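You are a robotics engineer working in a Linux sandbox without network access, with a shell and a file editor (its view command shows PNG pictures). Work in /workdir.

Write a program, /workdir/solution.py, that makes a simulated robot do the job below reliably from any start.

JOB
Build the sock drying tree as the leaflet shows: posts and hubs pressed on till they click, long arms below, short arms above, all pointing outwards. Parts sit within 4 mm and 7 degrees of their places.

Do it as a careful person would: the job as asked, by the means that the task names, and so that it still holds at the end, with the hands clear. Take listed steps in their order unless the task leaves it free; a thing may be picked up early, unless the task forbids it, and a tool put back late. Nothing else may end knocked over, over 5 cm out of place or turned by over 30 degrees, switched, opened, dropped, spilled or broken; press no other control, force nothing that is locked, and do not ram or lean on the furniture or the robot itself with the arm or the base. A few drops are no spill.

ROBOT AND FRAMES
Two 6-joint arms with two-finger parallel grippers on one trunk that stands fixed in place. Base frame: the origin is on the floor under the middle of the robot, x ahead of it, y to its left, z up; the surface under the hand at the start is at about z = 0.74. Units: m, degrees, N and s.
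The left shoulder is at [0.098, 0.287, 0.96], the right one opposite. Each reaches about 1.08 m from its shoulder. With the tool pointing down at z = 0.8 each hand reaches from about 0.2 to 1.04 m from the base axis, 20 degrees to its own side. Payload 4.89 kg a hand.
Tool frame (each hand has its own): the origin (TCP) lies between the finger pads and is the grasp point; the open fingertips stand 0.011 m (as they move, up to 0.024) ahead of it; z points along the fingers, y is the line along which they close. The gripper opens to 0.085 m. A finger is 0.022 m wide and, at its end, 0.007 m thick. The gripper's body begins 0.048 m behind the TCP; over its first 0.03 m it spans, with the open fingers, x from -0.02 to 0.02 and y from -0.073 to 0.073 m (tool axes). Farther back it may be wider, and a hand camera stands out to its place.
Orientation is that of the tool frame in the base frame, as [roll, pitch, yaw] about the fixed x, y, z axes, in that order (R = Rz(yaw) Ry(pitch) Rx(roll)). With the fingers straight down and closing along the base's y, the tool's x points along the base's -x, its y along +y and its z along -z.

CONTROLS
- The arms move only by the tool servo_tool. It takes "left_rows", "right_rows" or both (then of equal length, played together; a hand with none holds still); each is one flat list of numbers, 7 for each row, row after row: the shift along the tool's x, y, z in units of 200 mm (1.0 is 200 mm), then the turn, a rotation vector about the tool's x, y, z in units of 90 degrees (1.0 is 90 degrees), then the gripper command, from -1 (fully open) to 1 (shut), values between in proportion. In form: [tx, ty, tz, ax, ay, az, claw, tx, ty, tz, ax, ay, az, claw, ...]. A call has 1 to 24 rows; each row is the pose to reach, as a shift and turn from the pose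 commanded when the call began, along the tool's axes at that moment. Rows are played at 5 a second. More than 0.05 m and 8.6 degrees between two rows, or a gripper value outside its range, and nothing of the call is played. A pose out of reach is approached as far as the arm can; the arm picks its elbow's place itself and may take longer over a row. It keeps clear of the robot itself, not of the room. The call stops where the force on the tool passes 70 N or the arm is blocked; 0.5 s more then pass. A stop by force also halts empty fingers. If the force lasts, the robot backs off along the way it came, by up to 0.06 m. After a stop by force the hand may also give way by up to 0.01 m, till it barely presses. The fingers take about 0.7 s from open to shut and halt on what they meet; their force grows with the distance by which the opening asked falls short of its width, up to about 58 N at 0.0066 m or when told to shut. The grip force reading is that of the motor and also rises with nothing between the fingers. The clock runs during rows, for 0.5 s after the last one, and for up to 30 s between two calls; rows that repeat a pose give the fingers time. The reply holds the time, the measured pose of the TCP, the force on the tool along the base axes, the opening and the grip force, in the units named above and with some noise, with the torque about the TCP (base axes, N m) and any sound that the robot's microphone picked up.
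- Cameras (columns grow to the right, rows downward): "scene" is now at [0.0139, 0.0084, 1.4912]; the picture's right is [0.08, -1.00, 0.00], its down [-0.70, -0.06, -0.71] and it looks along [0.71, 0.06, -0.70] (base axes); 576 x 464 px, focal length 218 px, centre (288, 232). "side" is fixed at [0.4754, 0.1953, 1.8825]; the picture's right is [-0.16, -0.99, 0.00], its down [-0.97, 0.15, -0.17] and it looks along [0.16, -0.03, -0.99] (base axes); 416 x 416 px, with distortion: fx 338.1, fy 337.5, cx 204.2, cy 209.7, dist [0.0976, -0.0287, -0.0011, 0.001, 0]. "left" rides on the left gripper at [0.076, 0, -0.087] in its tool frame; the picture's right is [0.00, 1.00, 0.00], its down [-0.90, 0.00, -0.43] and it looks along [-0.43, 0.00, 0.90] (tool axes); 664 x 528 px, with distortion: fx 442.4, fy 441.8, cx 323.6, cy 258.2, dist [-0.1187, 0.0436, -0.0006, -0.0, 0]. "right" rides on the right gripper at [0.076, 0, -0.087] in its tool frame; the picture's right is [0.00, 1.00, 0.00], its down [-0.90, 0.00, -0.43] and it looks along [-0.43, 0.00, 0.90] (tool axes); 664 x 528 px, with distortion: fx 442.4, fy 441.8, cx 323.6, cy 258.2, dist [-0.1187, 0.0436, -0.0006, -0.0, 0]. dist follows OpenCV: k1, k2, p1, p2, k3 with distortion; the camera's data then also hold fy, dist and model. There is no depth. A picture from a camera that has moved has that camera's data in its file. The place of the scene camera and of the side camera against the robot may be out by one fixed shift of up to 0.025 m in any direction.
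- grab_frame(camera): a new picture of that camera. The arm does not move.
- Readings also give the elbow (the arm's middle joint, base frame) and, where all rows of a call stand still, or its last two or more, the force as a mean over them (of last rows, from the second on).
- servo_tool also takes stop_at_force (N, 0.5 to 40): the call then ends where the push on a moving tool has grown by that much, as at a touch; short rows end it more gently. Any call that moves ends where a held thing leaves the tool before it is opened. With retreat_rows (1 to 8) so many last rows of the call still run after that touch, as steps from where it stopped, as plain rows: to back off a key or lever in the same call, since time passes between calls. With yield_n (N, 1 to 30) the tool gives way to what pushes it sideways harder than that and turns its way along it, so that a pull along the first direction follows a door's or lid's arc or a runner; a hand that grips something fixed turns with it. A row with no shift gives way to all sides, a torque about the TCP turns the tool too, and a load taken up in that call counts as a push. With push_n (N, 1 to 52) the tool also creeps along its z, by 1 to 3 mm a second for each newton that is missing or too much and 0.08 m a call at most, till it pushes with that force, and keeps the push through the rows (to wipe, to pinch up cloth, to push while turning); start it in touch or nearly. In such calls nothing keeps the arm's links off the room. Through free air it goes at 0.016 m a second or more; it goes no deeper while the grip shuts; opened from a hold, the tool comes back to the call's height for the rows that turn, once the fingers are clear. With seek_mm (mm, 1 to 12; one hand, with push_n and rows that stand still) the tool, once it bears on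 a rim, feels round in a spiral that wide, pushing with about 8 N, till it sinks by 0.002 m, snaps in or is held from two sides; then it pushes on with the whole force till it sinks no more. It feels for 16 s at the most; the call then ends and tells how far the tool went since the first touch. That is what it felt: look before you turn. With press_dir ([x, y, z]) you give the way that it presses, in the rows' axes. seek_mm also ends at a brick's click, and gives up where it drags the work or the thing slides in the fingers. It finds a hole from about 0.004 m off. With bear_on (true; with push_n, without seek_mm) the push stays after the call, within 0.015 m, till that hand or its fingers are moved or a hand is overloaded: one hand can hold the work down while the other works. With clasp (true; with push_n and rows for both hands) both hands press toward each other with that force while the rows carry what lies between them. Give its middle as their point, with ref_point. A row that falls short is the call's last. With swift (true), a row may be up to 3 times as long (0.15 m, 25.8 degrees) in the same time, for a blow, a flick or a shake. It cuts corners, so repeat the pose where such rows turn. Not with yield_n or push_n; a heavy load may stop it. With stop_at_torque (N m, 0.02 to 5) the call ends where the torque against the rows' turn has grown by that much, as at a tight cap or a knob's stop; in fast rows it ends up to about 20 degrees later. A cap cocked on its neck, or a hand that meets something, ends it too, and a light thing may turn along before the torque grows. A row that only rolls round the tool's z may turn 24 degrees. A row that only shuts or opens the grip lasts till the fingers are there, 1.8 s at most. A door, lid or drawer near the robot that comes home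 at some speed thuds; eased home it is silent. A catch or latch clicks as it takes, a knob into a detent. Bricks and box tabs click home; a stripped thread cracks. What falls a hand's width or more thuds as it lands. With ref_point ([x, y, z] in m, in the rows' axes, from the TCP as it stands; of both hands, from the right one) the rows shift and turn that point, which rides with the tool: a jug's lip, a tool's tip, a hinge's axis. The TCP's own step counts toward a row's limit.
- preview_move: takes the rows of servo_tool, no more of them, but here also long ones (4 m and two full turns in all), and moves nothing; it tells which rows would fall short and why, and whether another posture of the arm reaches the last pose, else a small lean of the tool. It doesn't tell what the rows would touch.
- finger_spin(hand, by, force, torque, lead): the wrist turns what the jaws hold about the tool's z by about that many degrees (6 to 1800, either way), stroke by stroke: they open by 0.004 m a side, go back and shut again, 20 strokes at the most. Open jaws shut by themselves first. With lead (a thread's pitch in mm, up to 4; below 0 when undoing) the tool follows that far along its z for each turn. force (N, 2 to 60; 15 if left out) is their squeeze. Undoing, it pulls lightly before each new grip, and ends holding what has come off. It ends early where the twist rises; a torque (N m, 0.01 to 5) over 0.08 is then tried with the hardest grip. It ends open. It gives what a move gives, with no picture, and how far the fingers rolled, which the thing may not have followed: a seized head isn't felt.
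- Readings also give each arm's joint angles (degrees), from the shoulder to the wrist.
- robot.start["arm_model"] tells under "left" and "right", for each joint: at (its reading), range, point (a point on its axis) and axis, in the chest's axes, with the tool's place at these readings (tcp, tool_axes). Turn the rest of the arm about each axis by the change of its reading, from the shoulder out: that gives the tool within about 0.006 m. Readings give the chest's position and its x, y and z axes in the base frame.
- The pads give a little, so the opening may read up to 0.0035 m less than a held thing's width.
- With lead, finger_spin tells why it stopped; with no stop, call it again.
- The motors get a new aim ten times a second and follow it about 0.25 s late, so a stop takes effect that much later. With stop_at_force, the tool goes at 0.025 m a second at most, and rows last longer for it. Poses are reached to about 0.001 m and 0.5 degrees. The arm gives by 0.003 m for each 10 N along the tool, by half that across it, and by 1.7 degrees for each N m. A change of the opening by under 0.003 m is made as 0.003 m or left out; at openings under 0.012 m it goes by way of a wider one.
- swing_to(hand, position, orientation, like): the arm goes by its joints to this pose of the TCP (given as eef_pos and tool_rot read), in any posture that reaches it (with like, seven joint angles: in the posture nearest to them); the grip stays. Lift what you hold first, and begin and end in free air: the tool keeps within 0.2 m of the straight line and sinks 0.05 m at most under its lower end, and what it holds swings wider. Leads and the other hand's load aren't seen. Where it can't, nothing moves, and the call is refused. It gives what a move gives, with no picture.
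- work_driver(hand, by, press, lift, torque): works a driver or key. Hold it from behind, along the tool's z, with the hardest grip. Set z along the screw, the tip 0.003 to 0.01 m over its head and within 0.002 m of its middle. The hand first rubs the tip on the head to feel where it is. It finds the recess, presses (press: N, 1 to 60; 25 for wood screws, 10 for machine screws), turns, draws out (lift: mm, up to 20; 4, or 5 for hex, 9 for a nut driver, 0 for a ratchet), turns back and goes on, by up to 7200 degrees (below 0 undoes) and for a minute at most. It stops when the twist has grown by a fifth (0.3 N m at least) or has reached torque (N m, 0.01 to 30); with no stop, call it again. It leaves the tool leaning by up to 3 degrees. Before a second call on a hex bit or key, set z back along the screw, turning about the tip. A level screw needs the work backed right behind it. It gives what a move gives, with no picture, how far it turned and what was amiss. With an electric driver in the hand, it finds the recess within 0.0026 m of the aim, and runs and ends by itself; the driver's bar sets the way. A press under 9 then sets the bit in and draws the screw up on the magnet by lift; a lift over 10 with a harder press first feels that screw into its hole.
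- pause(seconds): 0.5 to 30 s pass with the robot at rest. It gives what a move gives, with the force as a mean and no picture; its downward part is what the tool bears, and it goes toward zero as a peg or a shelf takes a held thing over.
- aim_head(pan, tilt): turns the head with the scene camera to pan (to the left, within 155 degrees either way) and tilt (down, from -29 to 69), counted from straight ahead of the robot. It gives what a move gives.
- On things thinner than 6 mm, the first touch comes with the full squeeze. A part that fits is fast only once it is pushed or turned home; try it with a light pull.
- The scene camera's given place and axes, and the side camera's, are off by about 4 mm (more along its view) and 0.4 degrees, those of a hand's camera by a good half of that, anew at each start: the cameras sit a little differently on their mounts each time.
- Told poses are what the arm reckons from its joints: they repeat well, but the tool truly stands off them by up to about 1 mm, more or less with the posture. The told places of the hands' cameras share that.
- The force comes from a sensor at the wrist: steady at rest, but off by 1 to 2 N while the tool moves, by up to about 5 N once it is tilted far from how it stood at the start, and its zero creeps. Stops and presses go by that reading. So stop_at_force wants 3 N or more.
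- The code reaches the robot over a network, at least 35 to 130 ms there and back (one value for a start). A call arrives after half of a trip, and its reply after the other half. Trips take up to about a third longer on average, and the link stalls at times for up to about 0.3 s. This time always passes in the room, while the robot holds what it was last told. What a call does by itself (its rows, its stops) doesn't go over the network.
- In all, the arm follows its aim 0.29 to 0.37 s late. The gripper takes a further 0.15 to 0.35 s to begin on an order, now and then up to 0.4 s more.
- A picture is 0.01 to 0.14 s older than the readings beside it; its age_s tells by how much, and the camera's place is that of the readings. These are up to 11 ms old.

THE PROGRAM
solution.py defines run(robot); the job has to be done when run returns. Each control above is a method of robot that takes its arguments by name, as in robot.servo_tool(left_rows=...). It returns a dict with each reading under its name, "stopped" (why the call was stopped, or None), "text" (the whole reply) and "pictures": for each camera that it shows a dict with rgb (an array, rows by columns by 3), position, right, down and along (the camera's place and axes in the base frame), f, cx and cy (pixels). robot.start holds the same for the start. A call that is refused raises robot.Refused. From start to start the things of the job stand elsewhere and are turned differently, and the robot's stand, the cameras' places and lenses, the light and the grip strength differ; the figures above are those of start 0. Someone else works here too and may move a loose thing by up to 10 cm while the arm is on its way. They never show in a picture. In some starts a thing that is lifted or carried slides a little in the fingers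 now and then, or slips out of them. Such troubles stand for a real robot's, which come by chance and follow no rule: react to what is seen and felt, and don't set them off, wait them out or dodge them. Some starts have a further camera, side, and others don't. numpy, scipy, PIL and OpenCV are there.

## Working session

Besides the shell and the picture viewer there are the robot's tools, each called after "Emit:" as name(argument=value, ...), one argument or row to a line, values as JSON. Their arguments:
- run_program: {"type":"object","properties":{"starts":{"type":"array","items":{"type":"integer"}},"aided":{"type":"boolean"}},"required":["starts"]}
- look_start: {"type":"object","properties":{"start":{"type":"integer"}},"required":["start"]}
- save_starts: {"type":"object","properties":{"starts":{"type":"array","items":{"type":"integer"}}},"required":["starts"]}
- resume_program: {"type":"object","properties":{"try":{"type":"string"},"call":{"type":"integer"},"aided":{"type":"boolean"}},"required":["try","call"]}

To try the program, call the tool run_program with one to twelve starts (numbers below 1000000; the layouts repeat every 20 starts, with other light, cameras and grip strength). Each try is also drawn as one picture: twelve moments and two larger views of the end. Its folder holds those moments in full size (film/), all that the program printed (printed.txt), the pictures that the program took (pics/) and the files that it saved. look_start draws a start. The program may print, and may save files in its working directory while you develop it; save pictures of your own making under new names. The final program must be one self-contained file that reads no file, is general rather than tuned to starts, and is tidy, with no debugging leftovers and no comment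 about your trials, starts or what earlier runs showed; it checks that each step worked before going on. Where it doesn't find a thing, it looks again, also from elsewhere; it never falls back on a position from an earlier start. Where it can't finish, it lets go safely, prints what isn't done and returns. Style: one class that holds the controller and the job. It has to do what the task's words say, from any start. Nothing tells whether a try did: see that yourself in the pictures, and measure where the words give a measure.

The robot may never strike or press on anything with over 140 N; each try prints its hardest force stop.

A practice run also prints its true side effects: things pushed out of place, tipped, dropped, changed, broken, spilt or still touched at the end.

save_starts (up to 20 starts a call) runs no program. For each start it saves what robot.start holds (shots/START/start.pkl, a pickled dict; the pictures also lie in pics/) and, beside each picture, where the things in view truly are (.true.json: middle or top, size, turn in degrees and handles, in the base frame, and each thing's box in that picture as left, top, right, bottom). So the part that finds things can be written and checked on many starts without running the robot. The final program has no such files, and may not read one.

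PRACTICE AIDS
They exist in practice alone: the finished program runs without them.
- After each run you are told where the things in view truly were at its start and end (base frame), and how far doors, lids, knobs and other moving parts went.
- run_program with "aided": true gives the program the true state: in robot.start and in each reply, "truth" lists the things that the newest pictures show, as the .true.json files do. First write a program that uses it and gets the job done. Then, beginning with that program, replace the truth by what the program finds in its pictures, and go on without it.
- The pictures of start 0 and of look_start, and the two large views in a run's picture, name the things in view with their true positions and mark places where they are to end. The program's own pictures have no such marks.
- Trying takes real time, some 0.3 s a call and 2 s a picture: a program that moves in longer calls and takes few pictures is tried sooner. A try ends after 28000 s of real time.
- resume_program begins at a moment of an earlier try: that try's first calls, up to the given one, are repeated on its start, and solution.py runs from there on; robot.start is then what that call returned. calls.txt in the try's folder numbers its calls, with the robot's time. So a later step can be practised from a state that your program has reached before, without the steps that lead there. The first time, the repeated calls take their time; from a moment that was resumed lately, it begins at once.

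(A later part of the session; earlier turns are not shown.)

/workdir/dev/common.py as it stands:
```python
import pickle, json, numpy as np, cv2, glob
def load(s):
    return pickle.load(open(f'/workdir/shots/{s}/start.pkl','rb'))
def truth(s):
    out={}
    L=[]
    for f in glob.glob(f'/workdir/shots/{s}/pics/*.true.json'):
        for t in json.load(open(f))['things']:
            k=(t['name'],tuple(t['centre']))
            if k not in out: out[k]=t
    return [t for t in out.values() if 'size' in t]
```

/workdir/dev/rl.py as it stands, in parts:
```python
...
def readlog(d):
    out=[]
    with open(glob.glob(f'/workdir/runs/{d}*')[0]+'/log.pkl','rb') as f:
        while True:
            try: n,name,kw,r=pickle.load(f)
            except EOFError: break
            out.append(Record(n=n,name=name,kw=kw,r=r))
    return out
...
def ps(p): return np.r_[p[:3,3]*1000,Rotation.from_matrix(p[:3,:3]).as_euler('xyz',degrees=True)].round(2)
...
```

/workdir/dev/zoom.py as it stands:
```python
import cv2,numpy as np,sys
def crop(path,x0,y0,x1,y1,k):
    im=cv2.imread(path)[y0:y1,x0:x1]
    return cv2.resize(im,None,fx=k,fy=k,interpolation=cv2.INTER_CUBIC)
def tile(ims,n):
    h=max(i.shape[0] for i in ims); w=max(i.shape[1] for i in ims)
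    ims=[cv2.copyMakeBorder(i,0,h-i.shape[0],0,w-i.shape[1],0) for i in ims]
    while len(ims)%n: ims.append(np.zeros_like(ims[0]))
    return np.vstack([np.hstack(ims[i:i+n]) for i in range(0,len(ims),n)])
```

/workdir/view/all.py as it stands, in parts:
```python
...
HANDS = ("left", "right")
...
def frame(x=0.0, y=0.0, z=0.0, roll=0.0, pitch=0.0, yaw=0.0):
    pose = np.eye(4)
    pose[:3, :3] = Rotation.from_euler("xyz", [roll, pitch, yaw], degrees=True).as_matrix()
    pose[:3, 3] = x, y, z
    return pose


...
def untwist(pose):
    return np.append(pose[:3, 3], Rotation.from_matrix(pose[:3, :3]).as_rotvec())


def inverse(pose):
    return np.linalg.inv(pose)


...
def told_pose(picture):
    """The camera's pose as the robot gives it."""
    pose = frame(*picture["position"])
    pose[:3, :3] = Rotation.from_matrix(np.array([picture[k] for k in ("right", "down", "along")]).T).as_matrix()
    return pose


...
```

```bash
cd /workdir/dev; python - <<'E'
from rl import *
for s in range(1,9):
    L=readlog(f'014_start{s}'); last=None
    for h in HANDS:
        A=[];B=[];P=[];Q=[]
        for e in L[:600 if s in(5,6) else 230]:
            if h+'_eef_pos' in e.r: T=frame(*e.r[h+'_eef_pos'],*e.r[h+'_tool_rot']); q=e.r[h+'_joint angles']
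            if e.n==0 or e.name=='grab_frame' and e.kw['camera']==h:
                A.append(np.hstack([T[:3,:3],np.eye(3)])); B.append(told_pose(e.r['pictures'][h])[:3,3]-T[:3,3]); P.append(T); Q.append(q)
        A=np.array(A);B=np.array(B)
        x=np.linalg.lstsq(np.vstack([A.reshape(-1,6),[0,0,1,0,0,0]]),np.r_[B.ravel(),-.0872],rcond=None)[0]; r=(B-A@x)*1000
        print(s,h,len(B),(x*1000).round(2),'res',r.std(0).round(2))
        if s==5 and h=='right':
            m=np.array([.0757,0,-.0872])
            for T,b_,q in list(zip(P,B,Q))[::3]: print('    ',ps(T).round(0),((b_-T[:3,:3]@m)*1000).round(1))
E
```

```text
1 left 42 [ 75.68  -0.03 -86.96  -0.21   0.33   0.29] res [0.2  0.16 0.15]
1 right 32 [ 75.68  -0.07 -87.13   0.46  -0.69  -0.03] res [0.18 0.14 0.17]
2 left 45 [ 75.74   0.02 -87.11   0.18   0.21   0.12] res [0.19 0.16 0.16]
2 right 13 [ 75.72  -0.03 -87.11  -0.41  -0.43   0.02] res [0.21 0.13 0.08]
3 left 45 [ 75.69   0.   -87.06  -0.26  -0.07   0.19] res [0.14 0.15 0.16]
3 right 31 [ 75.67  -0.01 -87.16   0.65   0.13  -0.06] res [0.15 0.19 0.18]
4 left 44 [ 75.65   0.02 -87.07   0.32  -0.05   0.23] res [0.17 0.19 0.17]
4 right 18 [ 75.62  -0.02 -87.19  -0.82   0.1   -0.1 ] res [0.13 0.13 0.16]
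5 left 53 [ 75.7   -0.01 -87.08   0.25  -0.33   0.23] res [0.19 0.16 0.16]
5 right 92 [ 75.7    0.03 -87.03  -0.51   0.82   0.12] res [0.16 0.2  0.19]
     [ 550. -110. 1047. -180.    0. -180.] [-0.3  1.1 -0. ]
     [ 580. -440. 1130.  180.  -14.  180.] [-0.5  0.8 -0.3]
     [ 778.   56.  886. -180.    0. -176.] [-0.4  0.4 -0.1]
     [ 699.  -84.  851.  180.   -0. -175.] [-0.8  1.1 -0.4]
     [ 878. -218.  816. -180.    0.  135.] [-0.4  1.  -0.3]
     [626.  44. 886. 180.  -0. -52.] [-0.3  0.7 -0.1]
     [ 818. -437.  807.  180.   -0. -162.] [-0.6  0.7 -0.2]
     [ 660. -227.  850. -180.   -0.  -90.] [-0.6  0.9 -0.1]
     [ 588.   40. 1019.  180.    1.  -14.] [-0.6  0.5  0.2]
     [ 588.   40. 1019.  180.    1.  -15.] [-0.5  0.6 -0.1]
     [ 639. -218.  850.  180.    0.  -45.] [-0.6  0.8 -0.4]
     [ 588.   38. 1020.  180.    0.  -15.] [-0.4  1.   0.1]
     [ 768. -225.  815.  180.    0.   65.] [-0.5  1.1  0.2]
     [ 879. -217.  851.  180.    0.  -45.] [-0.5  0.9  0. ]
     [ 624.  -28. 1022. -180.   -2.   75.] [-0.4  1.  -0.5]
     [849. -98. 850. 180.   0. 166.] [-0.7  0.5  0.1]
     [ 690.   11. 1023. -180.   -1.  165.] [-0.4  1.1 -0.2]
     [ 771. -223.  809. -180.  -28.  138.] [-0.6  0.8 -0.1]
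     [ 742. -251.  837.  180.   35.  135.] [-0.2  0.9  0.1]
     [ 757. -266.  807.  180.  -35.  -45.] [-0.9  0.7 -0. ]
     [ 761. -270.  842.  180.   17.  135.] [-0.7  0.9  0.1]
     [ 782. -290.  808.  180.    0.  135.] [-0.6  1.  -0.2]
     [ 760. -266.  842.  180.   17.  135.] [-0.4  0.9 -0.1]
     [ 780. -290.  808. -180.    2.  135.] [-0.3  1.   0.1]
     [ 759. -267.  842. -180.   17.  135.] [-0.5  0.6 -0.2]
     [ 780. -289.  808.  180.    2.  134.] [-0.2  0.7 -0.2]
     [ 759. -267.  842. -180.   17.  134.] [-0.4  0.7  0.1]
     [ 780. -289.  808. -180.    2.  135.] [-0.5  0.5  0. ]
     [ 792. -299.  828.  180.  -40.  135.] [-0.6  1.3  0.2]
     [ 768. -272.  850.  180.    0.   40.] [-0.6  0.8 -0. ]
     [ 654.   76. 1020.  180.   -1. -105.] [-0.7  0.9 -0.1]
6 left 49 [ 75.67   0.01 -87.11   0.12  -0.26   0.12] res [0.19 0.14 0.16]
6 right 50 [ 75.71  -0.01 -87.21  -0.34   0.62  -0.12] res [0.15 0.18 0.15]
7 left 36 [ 75.7    0.03 -87.18  -0.16  -0.22  -0.  ] res [0.16 0.14 0.14]
7 right 17 [ 75.63   0.   -87.14   0.44   0.38  -0.03] res [0.16 0.17 0.18]
8 left 42 [ 75.73  -0.   -87.06  -0.19  -0.25   0.18] res [0.16 0.13 0.16]
8 right 18 [ 75.71   0.05 -87.19   0.44   0.57  -0.14] res [0.14 0.2  0.13]
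```

```bash
cd /workdir/dev; python - <<'E'
from rl import *
M=frame(.0757,0,-.08715,roll=-25.48,yaw=90)
for s in range(1,9):
    L=readlog(f'014_start{s}')
    for h in HANDS:
        D=[];N=[]
        for e in L[:600 if s in(5,6) else 230]:
            if h+'_eef_pos' in e.r: T=frame(*e.r[h+'_eef_pos'],*e.r[h+'_tool_rot'])
            if e.n==0 or e.name=='grab_frame' and e.kw['camera']==h:
                C=told_pose(e.r['pictures'][h]); D.append(np.r_[(C[:3,3]-(T@M)[:3,3])*1000,np.degrees(untwist(inverse(T@M)@C)[3:])]); N.append(e.n)
        D=np.array(D); D-=np.median(D,0); d=np.linalg.norm(D[:,:3],axis=1); a=np.linalg.norm(D[:,3:],axis=1)
        print(s,h,'pos max',np.sort(d)[-3:].round(2),'ang max',np.sort(a)[-3:].round(2),N[d.argmax()],N[a.argmax()])
E
```

```text
1 left pos max [0.46 0.47 0.54] ang max [0.11 0.11 0.11] 99 23
1 right pos max [0.44 0.45 0.49] ang max [0.12 0.13 0.14] 39 39
2 left pos max [0.49 0.5  0.57] ang max [0.07 0.08 0.1 ] 175 44
2 right pos max [0.35 0.37 0.5 ] ang max [0.07 0.07 0.09] 33 12
3 left pos max [0.41 0.48 0.5 ] ang max [0.09 0.09 0.1 ] 187 7
3 right pos max [0.43 0.46 0.51] ang max [0.08 0.09 0.1 ] 178 178
4 left pos max [0.53 0.57 0.63] ang max [0.09 0.1  0.11] 150 170
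4 right pos max [0.39 0.41 0.42] ang max [0.09 0.1  0.1 ] 39 89
5 left pos max [0.46 0.47 0.56] ang max [0.08 0.09 0.15] 27 89
5 right pos max [0.55 0.55 0.58] ang max [0.09 0.1  0.25] 444 35
6 left pos max [0.52 0.52 0.56] ang max [0.08 0.08 0.09] 332 180
6 right pos max [0.45 0.46 0.53] ang max [0.08 0.08 0.09] 384 150
7 left pos max [0.4  0.41 0.44] ang max [0.09 0.09 0.1 ] 65 82
7 right pos max [0.44 0.47 0.48] ang max [0.08 0.08 0.08] 169 0
8 left pos max [0.37 0.41 0.47] ang max [0.2  0.2  0.22] 225 189
8 right pos max [0.39 0.41 0.43] ang max [0.14 0.15 0.15] 113 14
```

```bash
cd /workdir/dev; wc -l src/*; cat build.sh; cat ed.py
```

```text
  208 src/p1_shapes.py
  355 src/p2_vision.py
  136 src/p3_space.py
  140 src/p4_job.py
  351 src/p5_robot.py
  159 src/p6_plan.py
  232 src/p7_steps.py
 1581 total
#!/bin/bash
# build.sh [extra dev files]
cd /workdir; cat dev/src/p[1-9]*.py "$@" > solution.py; python -m py_compile solution.py
P={i:'/workdir/dev/src/'+n for i,n in enumerate(('p1_shapes.py','p2_vision.py','p3_space.py','p4_job.py','p5_robot.py','p6_plan.py','p7_steps.py','p8_job.py'),1)}
def sub(i,a,b):
    s=open(P[i]).read(); assert s.count(a)==1,(i,s.count(a),a); open(P[i],'w').write(s.replace(a,b))
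def between(i,a,b,new):
    s=open(P[i]).read(); x=s.index(a); y=s.index(b,x) if b else len(s); open(P[i],'w').write(s[:x]+new+s[y:])
```

```bash
cd /workdir/dev; cat src/p1*.py
```

```text
"""Builds the sock drying tree of the leaflet with a two-armed robot.

Order of work: foot, thick post, middle hub, four long arms, thin post, knob hub, four short arms.
Every part has a shape made of convex solids.  The hand cameras find the parts by fitting these
shapes to their pictures, and the same shapes keep the hands' routes clear.  Poses are 4 x 4
matrices in the base frame, lengths are metres and angles degrees unless a name says otherwise.
"""
from collections import Counter
from functools import lru_cache
from itertools import chain, product, repeat
from types import SimpleNamespace as Record

import cv2
import numpy as np
from scipy import ndimage
from scipy.optimize import linear_sum_assignment
from scipy.spatial import ConvexHull
from scipy.spatial.distance import cdist
from scipy.spatial.transform import Rotation

MM = 0.001
TABLE = 0.74
HANDS = ("left", "right")
FULL_OPENING = 0.085


# ---------------------------------------------------------------------------------------------
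# Poses
# ---------------------------------------------------------------------------------------------

def frame(x=0.0, y=0.0, z=0.0, roll=0.0, pitch=0.0, yaw=0.0):
    pose = np.eye(4)
    pose[:3, :3] = Rotation.from_euler("xyz", [roll, pitch, yaw], degrees=True).as_matrix()
    pose[:3, 3] = x, y, z
    return pose


def twist(values):
    """The pose given by a shift and a rotation vector in radians."""
    pose = np.eye(4)
    pose[:3, :3] = cv2.Rodrigues(np.array(values[3:], float))[0]
    pose[:3, 3] = values[:3]
    return pose


def untwist(pose):
    return np.append(pose[:3, 3], Rotation.from_matrix(pose[:3, :3]).as_rotvec())


def inverse(pose):
    return np.linalg.inv(pose)


def apply(pose, points):
    return np.asarray(points) @ pose[:3, :3].T + pose[:3, 3]


def shifted(pose, x=0.0, y=0.0, z=0.0):
    """The pose moved along the base axes."""
    result = pose.copy()
    result[:3, 3] += x, y, z
    return result


def unit(vectors):
    return vectors / np.maximum(np.linalg.norm(vectors, axis=-1, keepdims=True), 1e-12)


def yaw_of(pose):
    return np.degrees(np.arctan2(pose[1, 0], pose[0, 0]))


def tilt_of(pose):
    return np.degrees(np.arccos(np.clip(pose[2, 2], -1, 1)))


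def distance(a, b):
    return np.linalg.norm(a[:3, 3] - b[:3, 3])


def angle(a, b):
    cosine = (np.trace(a[:3, :3].T @ b[:3, :3]) - 1) / 2
    return np.degrees(np.arccos(np.clip(cosine, -1, 1)))


UP = np.array([0.0, 0.0, 1.0])
DOWN = frame(pitch=180)


# ---------------------------------------------------------------------------------------------
# Shapes (drawn in millimetres)
# ---------------------------------------------------------------------------------------------

def edge_samples(start, end, normal_a, normal_b, spacing=2 * MM):
    """Points along an edge: place, direction and the normals of the faces that meet there."""
    count = max(1, round(np.linalg.norm(end - start) / spacing))
    places = start + np.outer((np.arange(count) + 0.5) / count, end - start)
    return np.stack(np.broadcast_arrays(places, unit(end - start), normal_a, normal_b), axis=1)


def solid(paint, corners, rounding=0.0, rims=(), is_round=False):
    """A convex body with rounded edges; rims are lines on its top that have shade to their left."""
    corners = np.array(corners, float) * MM
    middle, half = (corners.max(0) + corners.min(0)) / 2, np.ptp(corners, axis=0) / 2
    core = middle + (corners - middle) * (1 - rounding * MM / half)
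    hull = ConvexHull(core)
    normals = hull.equations[:, :3]
    edges = [edge_samples(*core[np.delete(hull.simplices[i], k)], normals[i], normals[j])
             for i, neighbours in enumerate(hull.neighbors) for k, j in enumerate(neighbours)
             if j > i and normals[i] @ normals[j] < 0.99999]
    lines = [np.column_stack([np.array(rim) * MM, [corners[:, 2].max()] * 2]) for rim in rims]
    rims = [edge_samples(start, end, UP, np.cross(UP, unit(end - start)), MM) for start, end in lines]
    planes = np.unique(hull.equations.round(7), axis=0) - [0, 0, 0, rounding * MM]
    return Record(paint=paint, pose=np.eye(4), corners=corners, middle=middle, half=half,
                  is_round=is_round, rounding=rounding * MM, planes=planes,
                  edges=np.concatenate(edges), rims=np.concatenate([np.zeros((0, 4, 3)), *rims]))


def hole(half, x=0.0, y=0.0, yaw=0.0):
    """The rims of a square hole."""
    return [apply(frame(x, y, yaw=yaw + side), [[half, 1 - half, 0], [half, half - 1, 0]])[:, :2]
            for side in range(0, 360, 90)]


def box(paint, xs, ys, zs, rounding=0.0, rims=()):
    return solid(paint, list(product(xs, ys, zs)), rounding, rims)


def square(paint, profile):
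    """A body of square section; the profile lists (half width, height)."""
    return solid(paint, [(x, y, z) for size, z in profile for x in (-size, size) for y in (-size, size)])


def turned(paint, profile, rounding=0.0, rims=(), sides=32):
    """A round body; the profile lists (radius, height)."""
    angles = np.arange(sides) * 2 * np.pi / sides
    spread = 1 + (np.pi / sides) ** 2 / 3
    corners = [(r * spread * np.cos(a), r * spread * np.sin(a), z) for r, z in profile for a in angles]
    return solid(paint, corners, rounding, rims, is_round=True)


def placed(shape, pose):
    return [Record(**{**vars(body), "pose": pose @ body.pose}) for body in shape]


def arm_shape(paint, length, clips):
    """Bar, peg and slotted clips.  The origin is at the peg's tip and x points outwards."""
    return ([box(paint, (-4.5, length), (-6, 6), (21, 34), 1.0, [((-3.8, -4.5), (-3.8, 4.5))]),
             square(paint, [(3.5, 0), (4.5, 2), (4.5, 21)])]
            + [box(paint, (x - 6, x + 6), (-10, 10), (0, 21), 0.2) for x in length - 12 - 45 * np.arange(clips)])


def post_shape(band, half):
    return [square("wood", [(half, 30), (half, 96), (half - 1.5, 100)]),
            square(band, [(half - 1.5, 0), (half, 4), (half, 30)])]


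HOLE_RADIUS = 21.5
HUB_BODY = box("white", (-29.5, 29.5), (-29.5, 29.5), (0, 26), 2.0,
               [rim for x, y in ((1, 0), (0, 1), (-1, 0), (0, -1)) for rim in hole(4.75, x * HOLE_RADIUS, y * HOLE_RADIUS)])
SHAPES = {
    "foot": [turned("white", [(86, 0), (86, 12), (16, 22)], sides=48),
             turned("teal", [(16.2, 22), (16.2, 42)], 0.5, hole(9.8))],
    "thick post": post_shape("teal", 9.5),
    "middle hub": [HUB_BODY, turned("orange", [(13.5, 26), (13.5, 46)], 0.5, hole(7.8, yaw=45))],
    "long arm": arm_shape("teal", 170, 3),
    "thin post": post_shape("orange", 7.5),
    "knob hub": [HUB_BODY, turned("black", [(9, 32), (12.2, 42), (12.2, 49), (11, 51.3), (9, 52)]),
                 turned("black", [(12, 26), (9, 32)])],
    "short arm": arm_shape("orange", 120, 2),
    "holder": [box("wood", (-60, 60), (-25, 25), (0, 24), 1.5)],
}
IN_HOLDER = {"thick post": frame(-32 * MM), "thin post": frame(32 * MM)}


def corners_of(shape):
    return np.concatenate([apply(body.pose, body.corners) for body in shape])


def middle_of(shape, pose):
    corners = corners_of(shape)
    return apply(pose, (corners.min(axis=0) + corners.max(axis=0)) / 2)


def resting(shape, roll):
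    """The pose in which the shape, rolled that far, touches a level top with its middle over the origin."""
    corners = apply(frame(roll=roll), corners_of(shape))
    low, high = corners.min(axis=0), corners.max(axis=0)
    return frame(*-(low + high)[:2] / 2, -low[2], roll=roll)


def gripper_shape(opening):
    """The fingers and the palm as the hand's camera sees them, in the tool frame."""
    gap, tip = opening / 2 / MM, fingertip(opening) / MM
    links = [(7, [(gap + 5, tip - 7), (gap + 13, tip - 7), (gap + 24, tip - 46), (gap + 5, tip - 46)]),
             (15, [(gap + 20, tip - 48), (gap + 33, tip - 45), (74, -68), (70, -85), (45, -85)]),
             (19, [(gap + 1, tip - 44), (gap + 12, tip - 40), (gap + 24, tip - 46), (30, -85), (6, -85)])]
    shape = [box("black", (-14, 14), (-42, 42), (-90, -50))]
    for side in (-1, 1):
        shape.append(box("black", (-11.5, 11.5), (side * gap, side * (gap + 8)), (tip - 39, tip - 1)))
        shape += [solid("black", [(x, side * y, z) for x in (-half, half) for y, z in outline]) for half, outline in links]
    return shape


def fingertip(opening):
    """How far the fingertips stand ahead of the TCP; they swing on links 57 mm long."""
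    return np.sqrt(0.057 ** 2 - (opening / 2 - 0.006) ** 2) - 0.033
```

```bash
cd /workdir/dev; cat src/p4*.py src/p5*.py
```

```text
# ---------------------------------------------------------------------------------------------
# The tree, and the ways to hold its parts
# ---------------------------------------------------------------------------------------------

QUARTERS = [frame(yaw=yaw) for yaw in range(0, 360, 90)]

# The leaflet's steps: how many of each kind, the first seat in the foot's frame, and how deep it goes in.
STEPS = {
    "thick post": Record(count=1, seat=frame(z=0.022), depth=0.020),
    "middle hub": Record(count=1, seat=frame(z=0.104), depth=0.018),
    "long arm": Record(count=4, seat=frame(HOLE_RADIUS * MM, 0, 0.109), depth=0.021),
    "thin post": Record(count=1, seat=frame(z=0.130, yaw=45), depth=0.020),
    "knob hub": Record(count=1, seat=frame(z=0.212, yaw=45), depth=0.018),
    "short arm": Record(count=4, seat=frame(yaw=45) @ frame(HOLE_RADIUS * MM, 0, 0.217), depth=0.021),
}


def names_of(kind):
    count = STEPS[kind].count if kind in STEPS else 1
    return [kind] if count == 1 else [f"{kind} {number + 1}" for number in range(count)]


def kind_of(name):
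    return name.rstrip(" 1234")


def other_than(hand):
    return HANDS[1 - HANDS.index(hand)]


def trunk_of(tree):
    return {name: place for name, place in tree.items() if "arm" not in name}


def joined(members):
    return [body for name, place in members.items() for body in placed(SHAPES[kind_of(name)], place)]


@lru_cache(maxsize=None)
def rests(kind):
    """The poses in which a thing may rest on a level top, the upright one first."""
    outline = corners_of(SHAPES[kind])[:, 1:]
    outline = outline[ConvexHull(outline).vertices]
    rolls = sorted((-np.degrees(np.arctan2(z, y)) for y, z in np.roll(outline, -1, axis=0) - outline
                    if np.hypot(y, z) > 0.008), key=abs)
    return [resting(SHAPES[kind], roll) for roll in (rolls if kind in STEPS else rolls[:1])]


def postures(kind, may_lie):
    """The rests, turned every way that looks different."""
    size = np.ptp(corners_of(SHAPES[kind]), axis=0)
    is_square = abs(size[0] - size[1]) < MM
    return [frame(yaw=yaw) @ rest for rest in rests(kind)[:None if may_lie else 1]
            if not (is_square and rest[2, 1] < -0.1)
            for yaw in range(0, 90 if is_square and abs(rest[2, 2]) > 0.99 else 360, 6 if size.max() > 0.09 else 10)]


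def settled(kind, pose):
    """The resting pose on the table that is close to this pose, or None."""
    for rest in rests(kind):
        result = frame(z=TABLE, yaw=yaw_of(pose)) @ rest
        shift = middle_of(SHAPES[kind], pose) - middle_of(SHAPES[kind], result)
        if angle(result, pose) < 7 and abs(shift[2]) < 0.006:
            return shifted(result, *shift[:2])
    return None


def grasps(opening, width, *ways):
    """The ways to hold one kind of part: tool poses in its frame and their costs.  Those that cost nothing suit building."""
    tools, costs = zip(*ways)
    return Record(opening=opening, width=width, tools=np.array(tools), costs=np.array(costs))


def all_round(height, middle, reach, leans):
    """From straight above at that height, and leaning about the middle."""
    return ([(turn @ frame(z=height) @ DOWN, 0) for turn in QUARTERS]
            + [(turn @ frame(z=middle, pitch=lean) @ frame(z=reach) @ DOWN, 0.6 if lean == -25 else 1)
               for turn, lean in product(QUARTERS, leans)])


def by_bar(*places):
    return [(frame(x, 0, 0.035, pitch=lean) @ frame(yaw=yaw) @ DOWN, 0.3 * (x != places[0]) + 0.02 * abs(lean) + yaw / 1e4)
            for x, yaw, lean in product(places, (0, 180), (0, -25, 25))]


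def by_clip(*places):
    """Closing along the bar, so that the hand can roll an arm that has fallen over."""
    fingertips = ((55, 5.4, 5.2), (90, -6, 8.5), (135, 0.7, 13.4), (180, 0, 18))   # lean, y and z in mm
    return [(frame(x, side * y * MM, z * MM, roll=-side * lean) @ frame(z=fingertip(0.012), yaw=yaw) @ DOWN, 1 + 4 * x)
            for x, (lean, y, z), side, yaw in product(places, fingertips, (1, -1), (90, 270))]


def suits(tools):
    """Which of the tool poses point down steeply enough and close nearly level."""
    return (tools[..., 2, 2] < -0.38) & (np.abs(tools[..., 2, 1]) < 0.5)


def fits_rest(ways, rest):
    """Which of the ways to hold a part leave the hand clear of the top that it rests on."""
    balls = carried(hand_balls(ways.opening), rest @ ways.tools)
    return suits(rest @ ways.tools) & ((balls[..., 2] - balls[..., 3]).min(axis=1) > 0.001)


POST_GRASPS = all_round(0.087, 0.065, 0.024, (-25, -45, 45, -65, 65, -90, 90))
HUB_GRASPS = all_round(0.028, 0.013, 0.018, (-25, -45, 45, -90, 90, -135, 135, 180))
GRASPS = {
    "foot": grasps(0.06, 0.026, *all_round(0.050, 0.030, 0.022, (-25,))),
    "thick post": grasps(0.045, 0.019, *POST_GRASPS),
    "thin post": grasps(0.042, 0.015, *POST_GRASPS),
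    "middle hub": grasps(FULL_OPENING, 0.059, *HUB_GRASPS),
    "knob hub": grasps(FULL_OPENING, 0.059, *HUB_GRASPS),
    "long arm": grasps(0.034, 0.012, *by_bar(0.032, 0.0905), *by_clip(0.068, 0.113)),
    "short arm": grasps(0.034, 0.012, *by_bar(0.032, 0.0855), *by_clip(0.063, 0.108)),
}
HOVER, CLOSE = 0.075, 0.04     # how far short of a grasp the hand looks at the part
LIFT = 0.06                    # how far a part is raised straight up
MOVING_COST = 1.0              # the price of carrying a part to another spot, in the units of the grasps' costs
OVERHANG_COST = 20.0           # the price of having something above a part
NO_WAY = 100.0
MOST_PICKS, MOST_SETBACKS = 10, 25
TIPPED = 15                    # an arm that is let go with this roll rocks upright
SEARCH_ORDER = ("foot", "holder", "middle hub", "knob hub", "long arm", "short arm", "thick post", "thin post")
PROBES = ((0, 0), (1.6, 0), (-1.6, 0), (0, 1.6), (0, -1.6), (3.2, 0), (-3.2, 0))   # mm off a seat, in tool axes
SURVEYS = (((0.58, 0.14, 15), (0.58, 0.14, -14), (0.58, 0.44, -14), (0.58, 0.44, 15)),   # x, y, lean of the hand
           ((0.68, 0.02, 20), (0.5, 0.02, -5), (0.5, 0.3, -5), (0.68, 0.3, 20), (0.68, 0.56, 5)))


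def seats(kind):
    return np.array([turn @ STEPS[kind].seat for turn in QUARTERS])


def tree_with(kinds):
    """The members of a tree that has all the parts of these kinds."""
    return {"foot": np.eye(4), **{name: seat for kind in kinds for name, seat in zip(names_of(kind), seats(kind))}}


def steps_before(kind):
    return list(STEPS)[:list(STEPS).index(kind)]


# ---------------------------------------------------------------------------------------------
# The controller and the job
# ---------------------------------------------------------------------------------------------

class TreeBuilder:
    """Moves the robot and builds the tree.  A step that goes wrong raises RuntimeError."""

    def __init__(self, robot):
        self.robot = robot
        self.tools, self.widths = {}, {}
        self.clicks, self.setbacks, self.picks = 0, 0, Counter()
        self.read(robot.start)
        self.aims = dict(self.tools)           # hand: the pose last commanded
        self.openings = {hand: min(width, FULL_OPENING) for hand, width in self.widths.items()}
        self.mounts = {hand: inverse(self.tools[hand]) @ told_pose(robot.start["pictures"][hand]) for hand in HANDS}
        self.corrections = {}                  # hand: how its camera sits off the told pose
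        self.table_colours = {}                # hand: the table's colour as its camera shows it
        self.table_seen = np.zeros(MAP_SIZE, bool)
        self.table_edge = np.zeros(MAP_SIZE)   # how far each map cell lies inside the free table top
        self.free_space = free_space(self.table_seen)
        self.poses = {}                        # name: pose, of each thing at rest, as last seen
        self.astray = [name for kind in SHAPES if kind not in IN_HOLDER for name in names_of(kind)]
        self.loads = {}                        # hand: the name of what it holds, and its pose in the tool frame
        self.tree = {"foot": np.eye(4)}        # name: pose in the foot's frame, of the parts built in
        self.rack = {"holder": np.eye(4), **IN_HOLDER}
        self.site = None                       # the pose that the foot is to have

    # ----- Moving -----

    def read(self, reply):
        for hand in HANDS:
            self.tools[hand] = frame(*reply[hand + "_eef_pos"], *reply[hand + "_tool_rot"])
            self.widths[hand] = reply[hand + "_width"]
        self.clicks += "snap" in (reply.get("heard") or "")
        return reply

    def play(self, hand, poses, **options):
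        """One servo call through the tool poses; gives the reason if it was stopped.

        The rows count from the commanded pose, and the joints settle up to a millimetre off it.
        So that pose is reckoned along, and only drawn towards the readings.
        """
        units, claw = np.repeat([0.2, np.pi / 2], 3), 1 - 2 * self.openings[hand] / FULL_OPENING
        rows = [float(value) for pose in poses for value in (*untwist(inverse(self.aims[hand]) @ pose) / units, claw)]
        stopped = self.read(self.robot.servo_tool(**{hand + "_rows": rows}, **options))["stopped"]
        is_there = not stopped and distance(poses[-1], self.tools[hand]) < 0.002 and angle(poses[-1], self.tools[hand]) < 1.5
        self.aims[hand] = poses[-1] @ twist(untwist(inverse(poses[-1]) @ self.tools[hand]) * (0.3 if is_there else 1))
        return stopped

    def follow(self, hand, courses):
        """Moves from course to course, easing into and out of each stretch."""
        calls = [[]]
        for start, end in zip(courses, courses[1:]):
            corners = np.linspace(start, end, 2 + int(row_count(start, end) / 14))
            for first, last in zip(corners, corners[1:]):
                share = np.linspace(0, 1, 1 + int(np.ceil(1.5 * row_count(first, last))))[1:, None]
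                if len(calls[-1]) + len(share) > 22:
                    calls.append([])
                calls[-1] += list(first + (last - first) * (3 - 2 * share) * share ** 2)
        calls[-1] += [courses[-1]] * 2
        for rows in calls:
            tools = tools_on(np.array(rows))
            for _ in range(3):
                stopped = self.play(hand, tools)
                if stopped:
                    raise RuntimeError(f"the {hand} hand {stopped}")
                error = distance(self.tools[hand], tools[-1])
                tools = tools[-1:].repeat(2, axis=0)
                if not 0.003 < error < 0.04:
                    break
            if error > 0.003:
                raise RuntimeError(f"the {hand} hand fell short of its aim")

    def move(self, hand, goal):
        """Moves in a straight line."""
        self.follow(hand, [course_of(hand, self.aims[hand]), course_of(hand, goal)])

    def feel(self, hand, goal, force, step=0.005):
        """Moves slowly in a straight line, and tells whether a touch ended the move."""
        start, end = course_of(hand, self.aims[hand]), course_of(hand, goal)
        count = int(np.clip(np.ceil(distance(self.tools[hand], goal) / step), 1, 24))
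        return bool(self.play(hand, tools_on(np.linspace(start, end, count + 1)[1:]), stop_at_force=force))

    def set_fingers(self, hand, opening):
        self.openings[hand] = opening
        self.play(hand, [self.aims[hand]] * 2)

    def bodies(self, *left_out):
        return [body for name, pose in self.poses.items() if name not in left_out
                for body in placed(SHAPES[kind_of(name)], pose)]

    def room(self, hand, tools, opening, bodies, load=None):
        """For each tool pose: the room to the joints' limits, to the things around and to the table."""
        balls = hand_balls(opening)
        if load:
            balls = np.vstack([balls, carried(part_balls(kind_of(load.name)), load.grip[None])[0]])
        arm, slack = arm_posture(hand, tools)
        balls = np.concatenate([carried(balls, tools), arm], axis=1)
        around = np.minimum(gaps(balls, bodies), map_value(self.free_space, balls) - balls[..., 3])
        return np.stack([slack, around.min(1), (balls[..., 2] - balls[..., 3]).min(1) - TABLE], axis=1)

    def route(self, hand, goal):
        """The shortest of a family of routes that keeps its distance from everything, or None."""
        start, end = course_of(hand, self.aims[hand]), course_of(hand, goal)
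        bodies, load = self.bodies(), self.loads.get(hand)
        opening = self.widths[hand] if load else max(self.widths[hand], self.openings[hand])
        at_ends = self.room(hand, tools_on(np.array([start, end])), opening, bodies, load)
        if at_ends[1].min() < -0.002:
            return None

        def raised(course, height, pull):
            return np.array([*course[:2] + pull * unit(ARM_BASES[hand][:2] - course[:2]), height, *course[3:]])

        def is_free(courses):
            path = np.vstack([np.linspace(a, b, 2 + int(4 * row_count(a, b))) for a, b in zip(courses, courses[1:])])
            wanted = np.array([0, 0.02, 0.06])
            for course, room in zip((start, end), at_ends):
                away = np.linalg.norm((path - course) * [1, 1, 0, 0.1, 0.1, 0.1], axis=1, keepdims=True)
                wanted = np.minimum(wanted, room - 0.002 + 0.15 * away)
            return all((self.room(hand, tools_on(path[k::4]), opening, bodies, load) >= wanted[k::4]).all()
                       for k in range(min(4, len(path))))

        routes = [[start, end]]
        for height, pull_out, pull_in in product(max(start[2], end[2]) + 0.035 * np.arange(9), *[(0, 0.08, 0.2)] * 2):
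            first, last = raised(start, height, pull_out), raised(end, height, pull_in)
            routes += [[start, first, last, end], [start, first, np.append(first[:3], last[3:]), last, end],
                       [start, first, np.append(last[:3], first[3:]), last, end]]
        routes.sort(key=lambda courses: sum(row_count(a, b) for a, b in zip(courses, courses[1:])))
        return next(filter(is_free, routes), None)

    def travel(self, hand, *goals):
        """Goes to the first of the goals that can be reached."""
        courses = next(filter(None, (self.route(hand, goal) for goal in goals)), None)
        if courses is None:
            raise RuntimeError(f"the {hand} hand has no free route")
        self.follow(hand, courses)

    def park(self, hand):
        home = frame(0.42, 0.5 * SIDES[hand], 1.12) @ DOWN
        if distance(self.tools[hand], home) > 0.02:
            self.travel(hand, home)

    # ----- Seeing -----

    def look(self, hand):
        picture = self.robot.grab_frame(camera=hand)["pictures"][hand]
        self.tools[hand] = told_pose(picture) @ inverse(self.mounts[hand])
        view = pinhole_view(picture, told_pose(picture) @ self.corrections.get(hand, np.eye(4)))
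        view.is_calibrated = hand in self.corrections
        view = without(view, placed(gripper_shape(min(self.widths[hand], FULL_OPENING)), self.tools[hand]))
        colour = table_colour(view)
        if colour is not None:
            self.table_colours[hand] = colour
        view.paints = paint_maps(view.rgb, self.table_colours.get(hand, np.array([120, 140, 120])))
        return view

    def past_load(self, hand, view):
        """The view without the pixels that the hand's load covers."""
        load = self.loads.get(hand)
        return without(view, placed(SHAPES[kind_of(load.name)], self.tools[hand] @ load.grip)) if load else view

    def survey_views(self, stations):
        """Pictures of the whole table from above everything on it."""
        views = []
        for hand in HANDS:
            self.park(other_than(hand))
            if hand not in self.loads:
                self.openings[hand] = FULL_OPENING
            for x, y, lean in stations:
                courses = self.route(hand, frame(x, y * SIDES[hand], 1.13, pitch=-lean) @ DOWN)
                if courses:
                    self.follow(hand, courses)
                    views.append(self.past_load(hand, self.look(hand)))
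        return views

    def map_table(self, views=()):
        """Adds the table top in the views to the map, and what lies under the known things."""
        for view in views:
            is_table = cv2.blur(view.paints["table"] * view.usable, (7, 7))
            self.table_seen |= sample(is_table, project(view, map_points())) > 0.6
        points = np.dstack([map_points() + [0, 0, 0.012], np.zeros(MAP_SIZE)])
        table = ndimage.binary_opening(self.table_seen) | (gaps(points, self.bodies()) < 0.02)
        table = closed(table, 0.02)
        labels, _ = ndimage.label(table)
        if not table.any():
            raise RuntimeError("the table is not in sight")
        table = labels == np.bincount(labels[table]).argmax()
        self.table_edge = ndimage.distance_transform_edt(table) * MAP_CELL
        self.free_space = free_space(table)

    def group(self, name):
        """The things that are joined to this one, with their poses in the frame of the first of them."""
        return self.tree if name in self.tree else self.rack if name in self.rack else {name: np.eye(4)}

    def note(self, name, pose):
        """Notes the pose of the frame of the thing's group."""
        self.poses.update({member: pose @ place for member, place in self.group(name).items()})

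    def refine(self, views, name, shape, guess, others):
        """Fits a group's shape, resting on the table if it seems to, and leaning on something otherwise."""
        kind = kind_of(next(iter(self.group(name))))
        spread = ON_TABLE if all(view.is_calibrated for view in views) else NEAR_TABLE

        def fitted(guess, spread, reaches=(5, 3, 2, 2)):
            return examine(views, shape, guess, spread, others, reaches=reaches, pivot=level_pivot(shape, guess))

        results = []
        if settled(kind, guess) is None:
            results = [fitted(guess, ANYHOW), fitted(guess, ANYHOW, (20, 10, 5, 3, 2))]
            guess = max(results, key=lambda result: result.support).pose
        rest = settled(kind, guess)
        if rest is not None:
            rough = fitted(rest, spread, (20, 10, 5, 3, 2))
            turns = range(-30, 46, 15) if list(self.group(name)) == ["foot"] else ()
            results += [rough, fitted(rest, spread)] + [fitted(rough.pose @ frame(yaw=turn), spread) for turn in turns]
        best = max(results, key=lambda result: result.support * (1 if settled(kind, result.pose) is None else 1.1))
        best.raw = best.pose
        if settled(kind, best.pose) is not None:
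            best.pose = settled(kind, best.pose)
        return best

    def identify(self, views, kind, may_lie):
        """Searches the views for the things of that kind that are astray, and notes those that it finds."""
        names = [name for name in self.astray if kind_of(name) == kind]
        if not names:
            return
        shape = joined(trunk_of(self.group(names[0])) if kind == "foot" else self.group(names[0]))
        others = self.bodies(*(member for name in self.astray for member in self.group(name)))
        area, spread = closed(self.table_edge > 0, 0.1), ANYHOW if may_lie else NEAR_TABLE
        results = [self.refine(views if may_lie else [view], names[0], shape, result.pose, others)
                   for view in views for result in detect(view, shape, postures(kind, may_lie), spread, others, area)]
        for result in sorted(results, key=lambda result: -result.merit - result.in_sight):
            middle = apply(result.pose, shape[0].middle)
            if names and result.is_good and gaps(np.append(middle, 0)[None], others)[0] > 0.004:
                name = names.pop(0)
                turns = QUARTERS if name == "foot" and name in self.poses else QUARTERS[:1]
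                pose = min((result.pose @ turn for turn in turns), key=lambda pose: angle(pose, self.poses.get(name, pose)))
                self.dbg = ("identify", name, result)
                self.note(name, pose)
                self.astray.remove(name)
                others += placed(shape, pose)

    def search(self):
        """Looks for the things that are astray: first about where they were, then all over the table."""
        for name, order in product(list(self.astray), (1, -1)):
            if name in self.astray and name in self.poses:
                point = self.poses[name][:3, 3]
                views = [self.look_at(point, reach, self.nearest_hands(point)[::order], rolls)
                         for reach, rolls in ((0.27, (-60, -30, 0, 30, 60)), (0.36, (-150, -120, -90, 90, 120, 150)))]
                self.identify(list(filter(None, views)), kind_of(name), True)
        for stations in SURVEYS:
            if self.astray:
                views = self.survey_views(stations)
                self.map_table(views)
                for kind in SEARCH_ORDER:
                    self.identify(views, kind, bool(self.corrections))
                self.map_table()
        if self.astray:
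            raise RuntimeError(f"the {kind_of(self.astray[0])} is not to be seen")

    def viewpoints(self, hand, point, reach, rolls):
        """Free tool poses from which the camera sees the point from that far, the nearest first."""
        sight_line = self.mounts[hand][:3, 3] + reach * np.array([-0.26, 0, 0.966])
        x, y, _ = point - ARM_BASES[hand]
        heading = frame(yaw=np.degrees(np.arctan2(y, x)))
        tools = np.array([frame(*point) @ heading @ frame(pitch=-lean) @ frame(yaw=roll) @ DOWN @ frame(*-sight_line)
                          for lean, roll in product((0, 15, 30), rolls)])
        room = self.room(hand, tools, FULL_OPENING, self.bodies(), self.loads.get(hand))
        here = course_of(hand, self.aims[hand])
        return sorted(tools[(room > [0.005, 0.025, 0.06]).all(axis=1)],
                      key=lambda tool: row_count(here, course_of(hand, tool)) + 200 * (1 + tool[2, 2]))

    def look_at(self, point, reach, hands, rolls=range(-150, 151, 30)):
        """A picture of the point by the first of the hands that can get one, or None."""
        for hand in hands:
            for tool in self.viewpoints(hand, point, reach, rolls)[:4]:
                self.park(other_than(hand))
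                courses = self.route(hand, tool)
                if courses:
                    if hand not in self.loads:
                        self.openings[hand] = FULL_OPENING
                    self.follow(hand, courses)
                    return self.past_load(hand, self.look(hand))
        return None

    def nearest_hands(self, point):
        return sorted(HANDS, key=lambda hand: (hand in self.loads, np.linalg.norm(point - ARM_BASES[hand])))

    def locate(self, views, name, focus=None):
        """Brings the pose of the thing and its group up to date, or notes it as astray.

        focus names the members that the fit goes by.
        """
        members = self.group(name)
        chosen = {member: members[member] for member in focus or members}
        result = self.refine(views, name, joined(chosen), self.poses[name] @ inverse(members[name]), self.bodies(*chosen))
        self.dbg = ("sight", name, result)
        if not result.is_good:
            self.astray.append(next(iter(members)))
            raise RuntimeError(f"the {kind_of(name)} is not where it was")
        self.note(name, result.pose)

    def weigh_up(self, hand, view):
        """Finds how the load lies between the fingers; tells whether it was seen there."""
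        load = self.loads[hand]
        shape, tool = SHAPES[kind_of(load.name)], self.tools[hand]
        others = self.bodies() + placed(gripper_shape(self.widths[hand] + 0.001), tool)
        view = Record(**{**vars(view), "usable": view.framed})

        def slid(x=0, z=0, pitch=0):
            return frame(x * MM, 0, (z + 7) * MM, pitch=pitch) @ frame(z=-7 * MM) @ load.grip

        def best_of(grips, reaches):
            return max((examine([view], shape, tool @ grip, (2, 0.5, 2, 0.3, 3, 0.3), others, reaches=reaches,
                                pivot=inverse(grip)) for grip in grips), key=lambda result: result.support)

        results = [best_of([slid(pitch=pitch) for pitch in (0, 2, 4, 6, 9, -3)], (6, 4, 3, 2, 2)),
                   best_of([slid(z=z) for z in (0, 4, 8)], (12, 6, 3, 2))]
        if max(result.found for result in results) < 0.6:
            grips = [slid(*slide) for slide in product(range(-12, 13, 6), range(-6, 19, 6), range(-40, 41, 8))]
            grips.sort(key=lambda grip: -agreement(view, placed(shape, tool @ grip), others)[0])
            results.append(best_of(grips[:8], (20, 10, 5, 3, 2)))
        result = max(results, key=lambda result: result.support)
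        self.dbg = ("load", load.name, result)
        if result.found < 0.4 or result.score < 0.4:
            return False
        shift, turn = distance(result.pose, tool @ load.grip), angle(result.pose, tool @ load.grip)
        if shift > 0.0016 or turn > 1.5:
            load.grip = inverse(tool) @ result.pose
        if shift > 0.01 or turn > 7:
            raise RuntimeError(f"the {kind_of(load.name)} has slid far in the fingers")
        return True

    def calibrate(self, hand):
        """Finds how the camera sits on the hand, from pictures of the tree's foot taken all round."""
        point = apply(self.poses["foot"], [0, 0, 0.04])
        views = [self.look_at(point, reach, [hand], rolls) for reach, rolls in
                 ((0.2, (-120, -90)), (0.2, (0, -30, 30)), (0.2, (120, 90)), (0.32, (90, 60, 30, 0)))]
        views = list(filter(None, views))
        if len(views) < 3:
            return
        self.locate(views[:1], "foot")
        result = examine(views, joined(self.tree), self.poses["foot"], (5, 5, 0.1, 0.01, 0.01, 5),
                         self.bodies(*self.tree), reaches=(16, 10, 5, 3, 2, 2), mount_spread=(2, 2, 3, 0.3, 0.3, 0.3))
        self.dbg = ("calibrate", "foot", result)
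        if result.found < 0.7:
            raise RuntimeError(f"the {hand} camera's pictures of the foot do not agree")
        self.note("foot", result.pose)
        self.corrections[hand] = self.corrections.get(hand, np.eye(4)) @ result.seat
```

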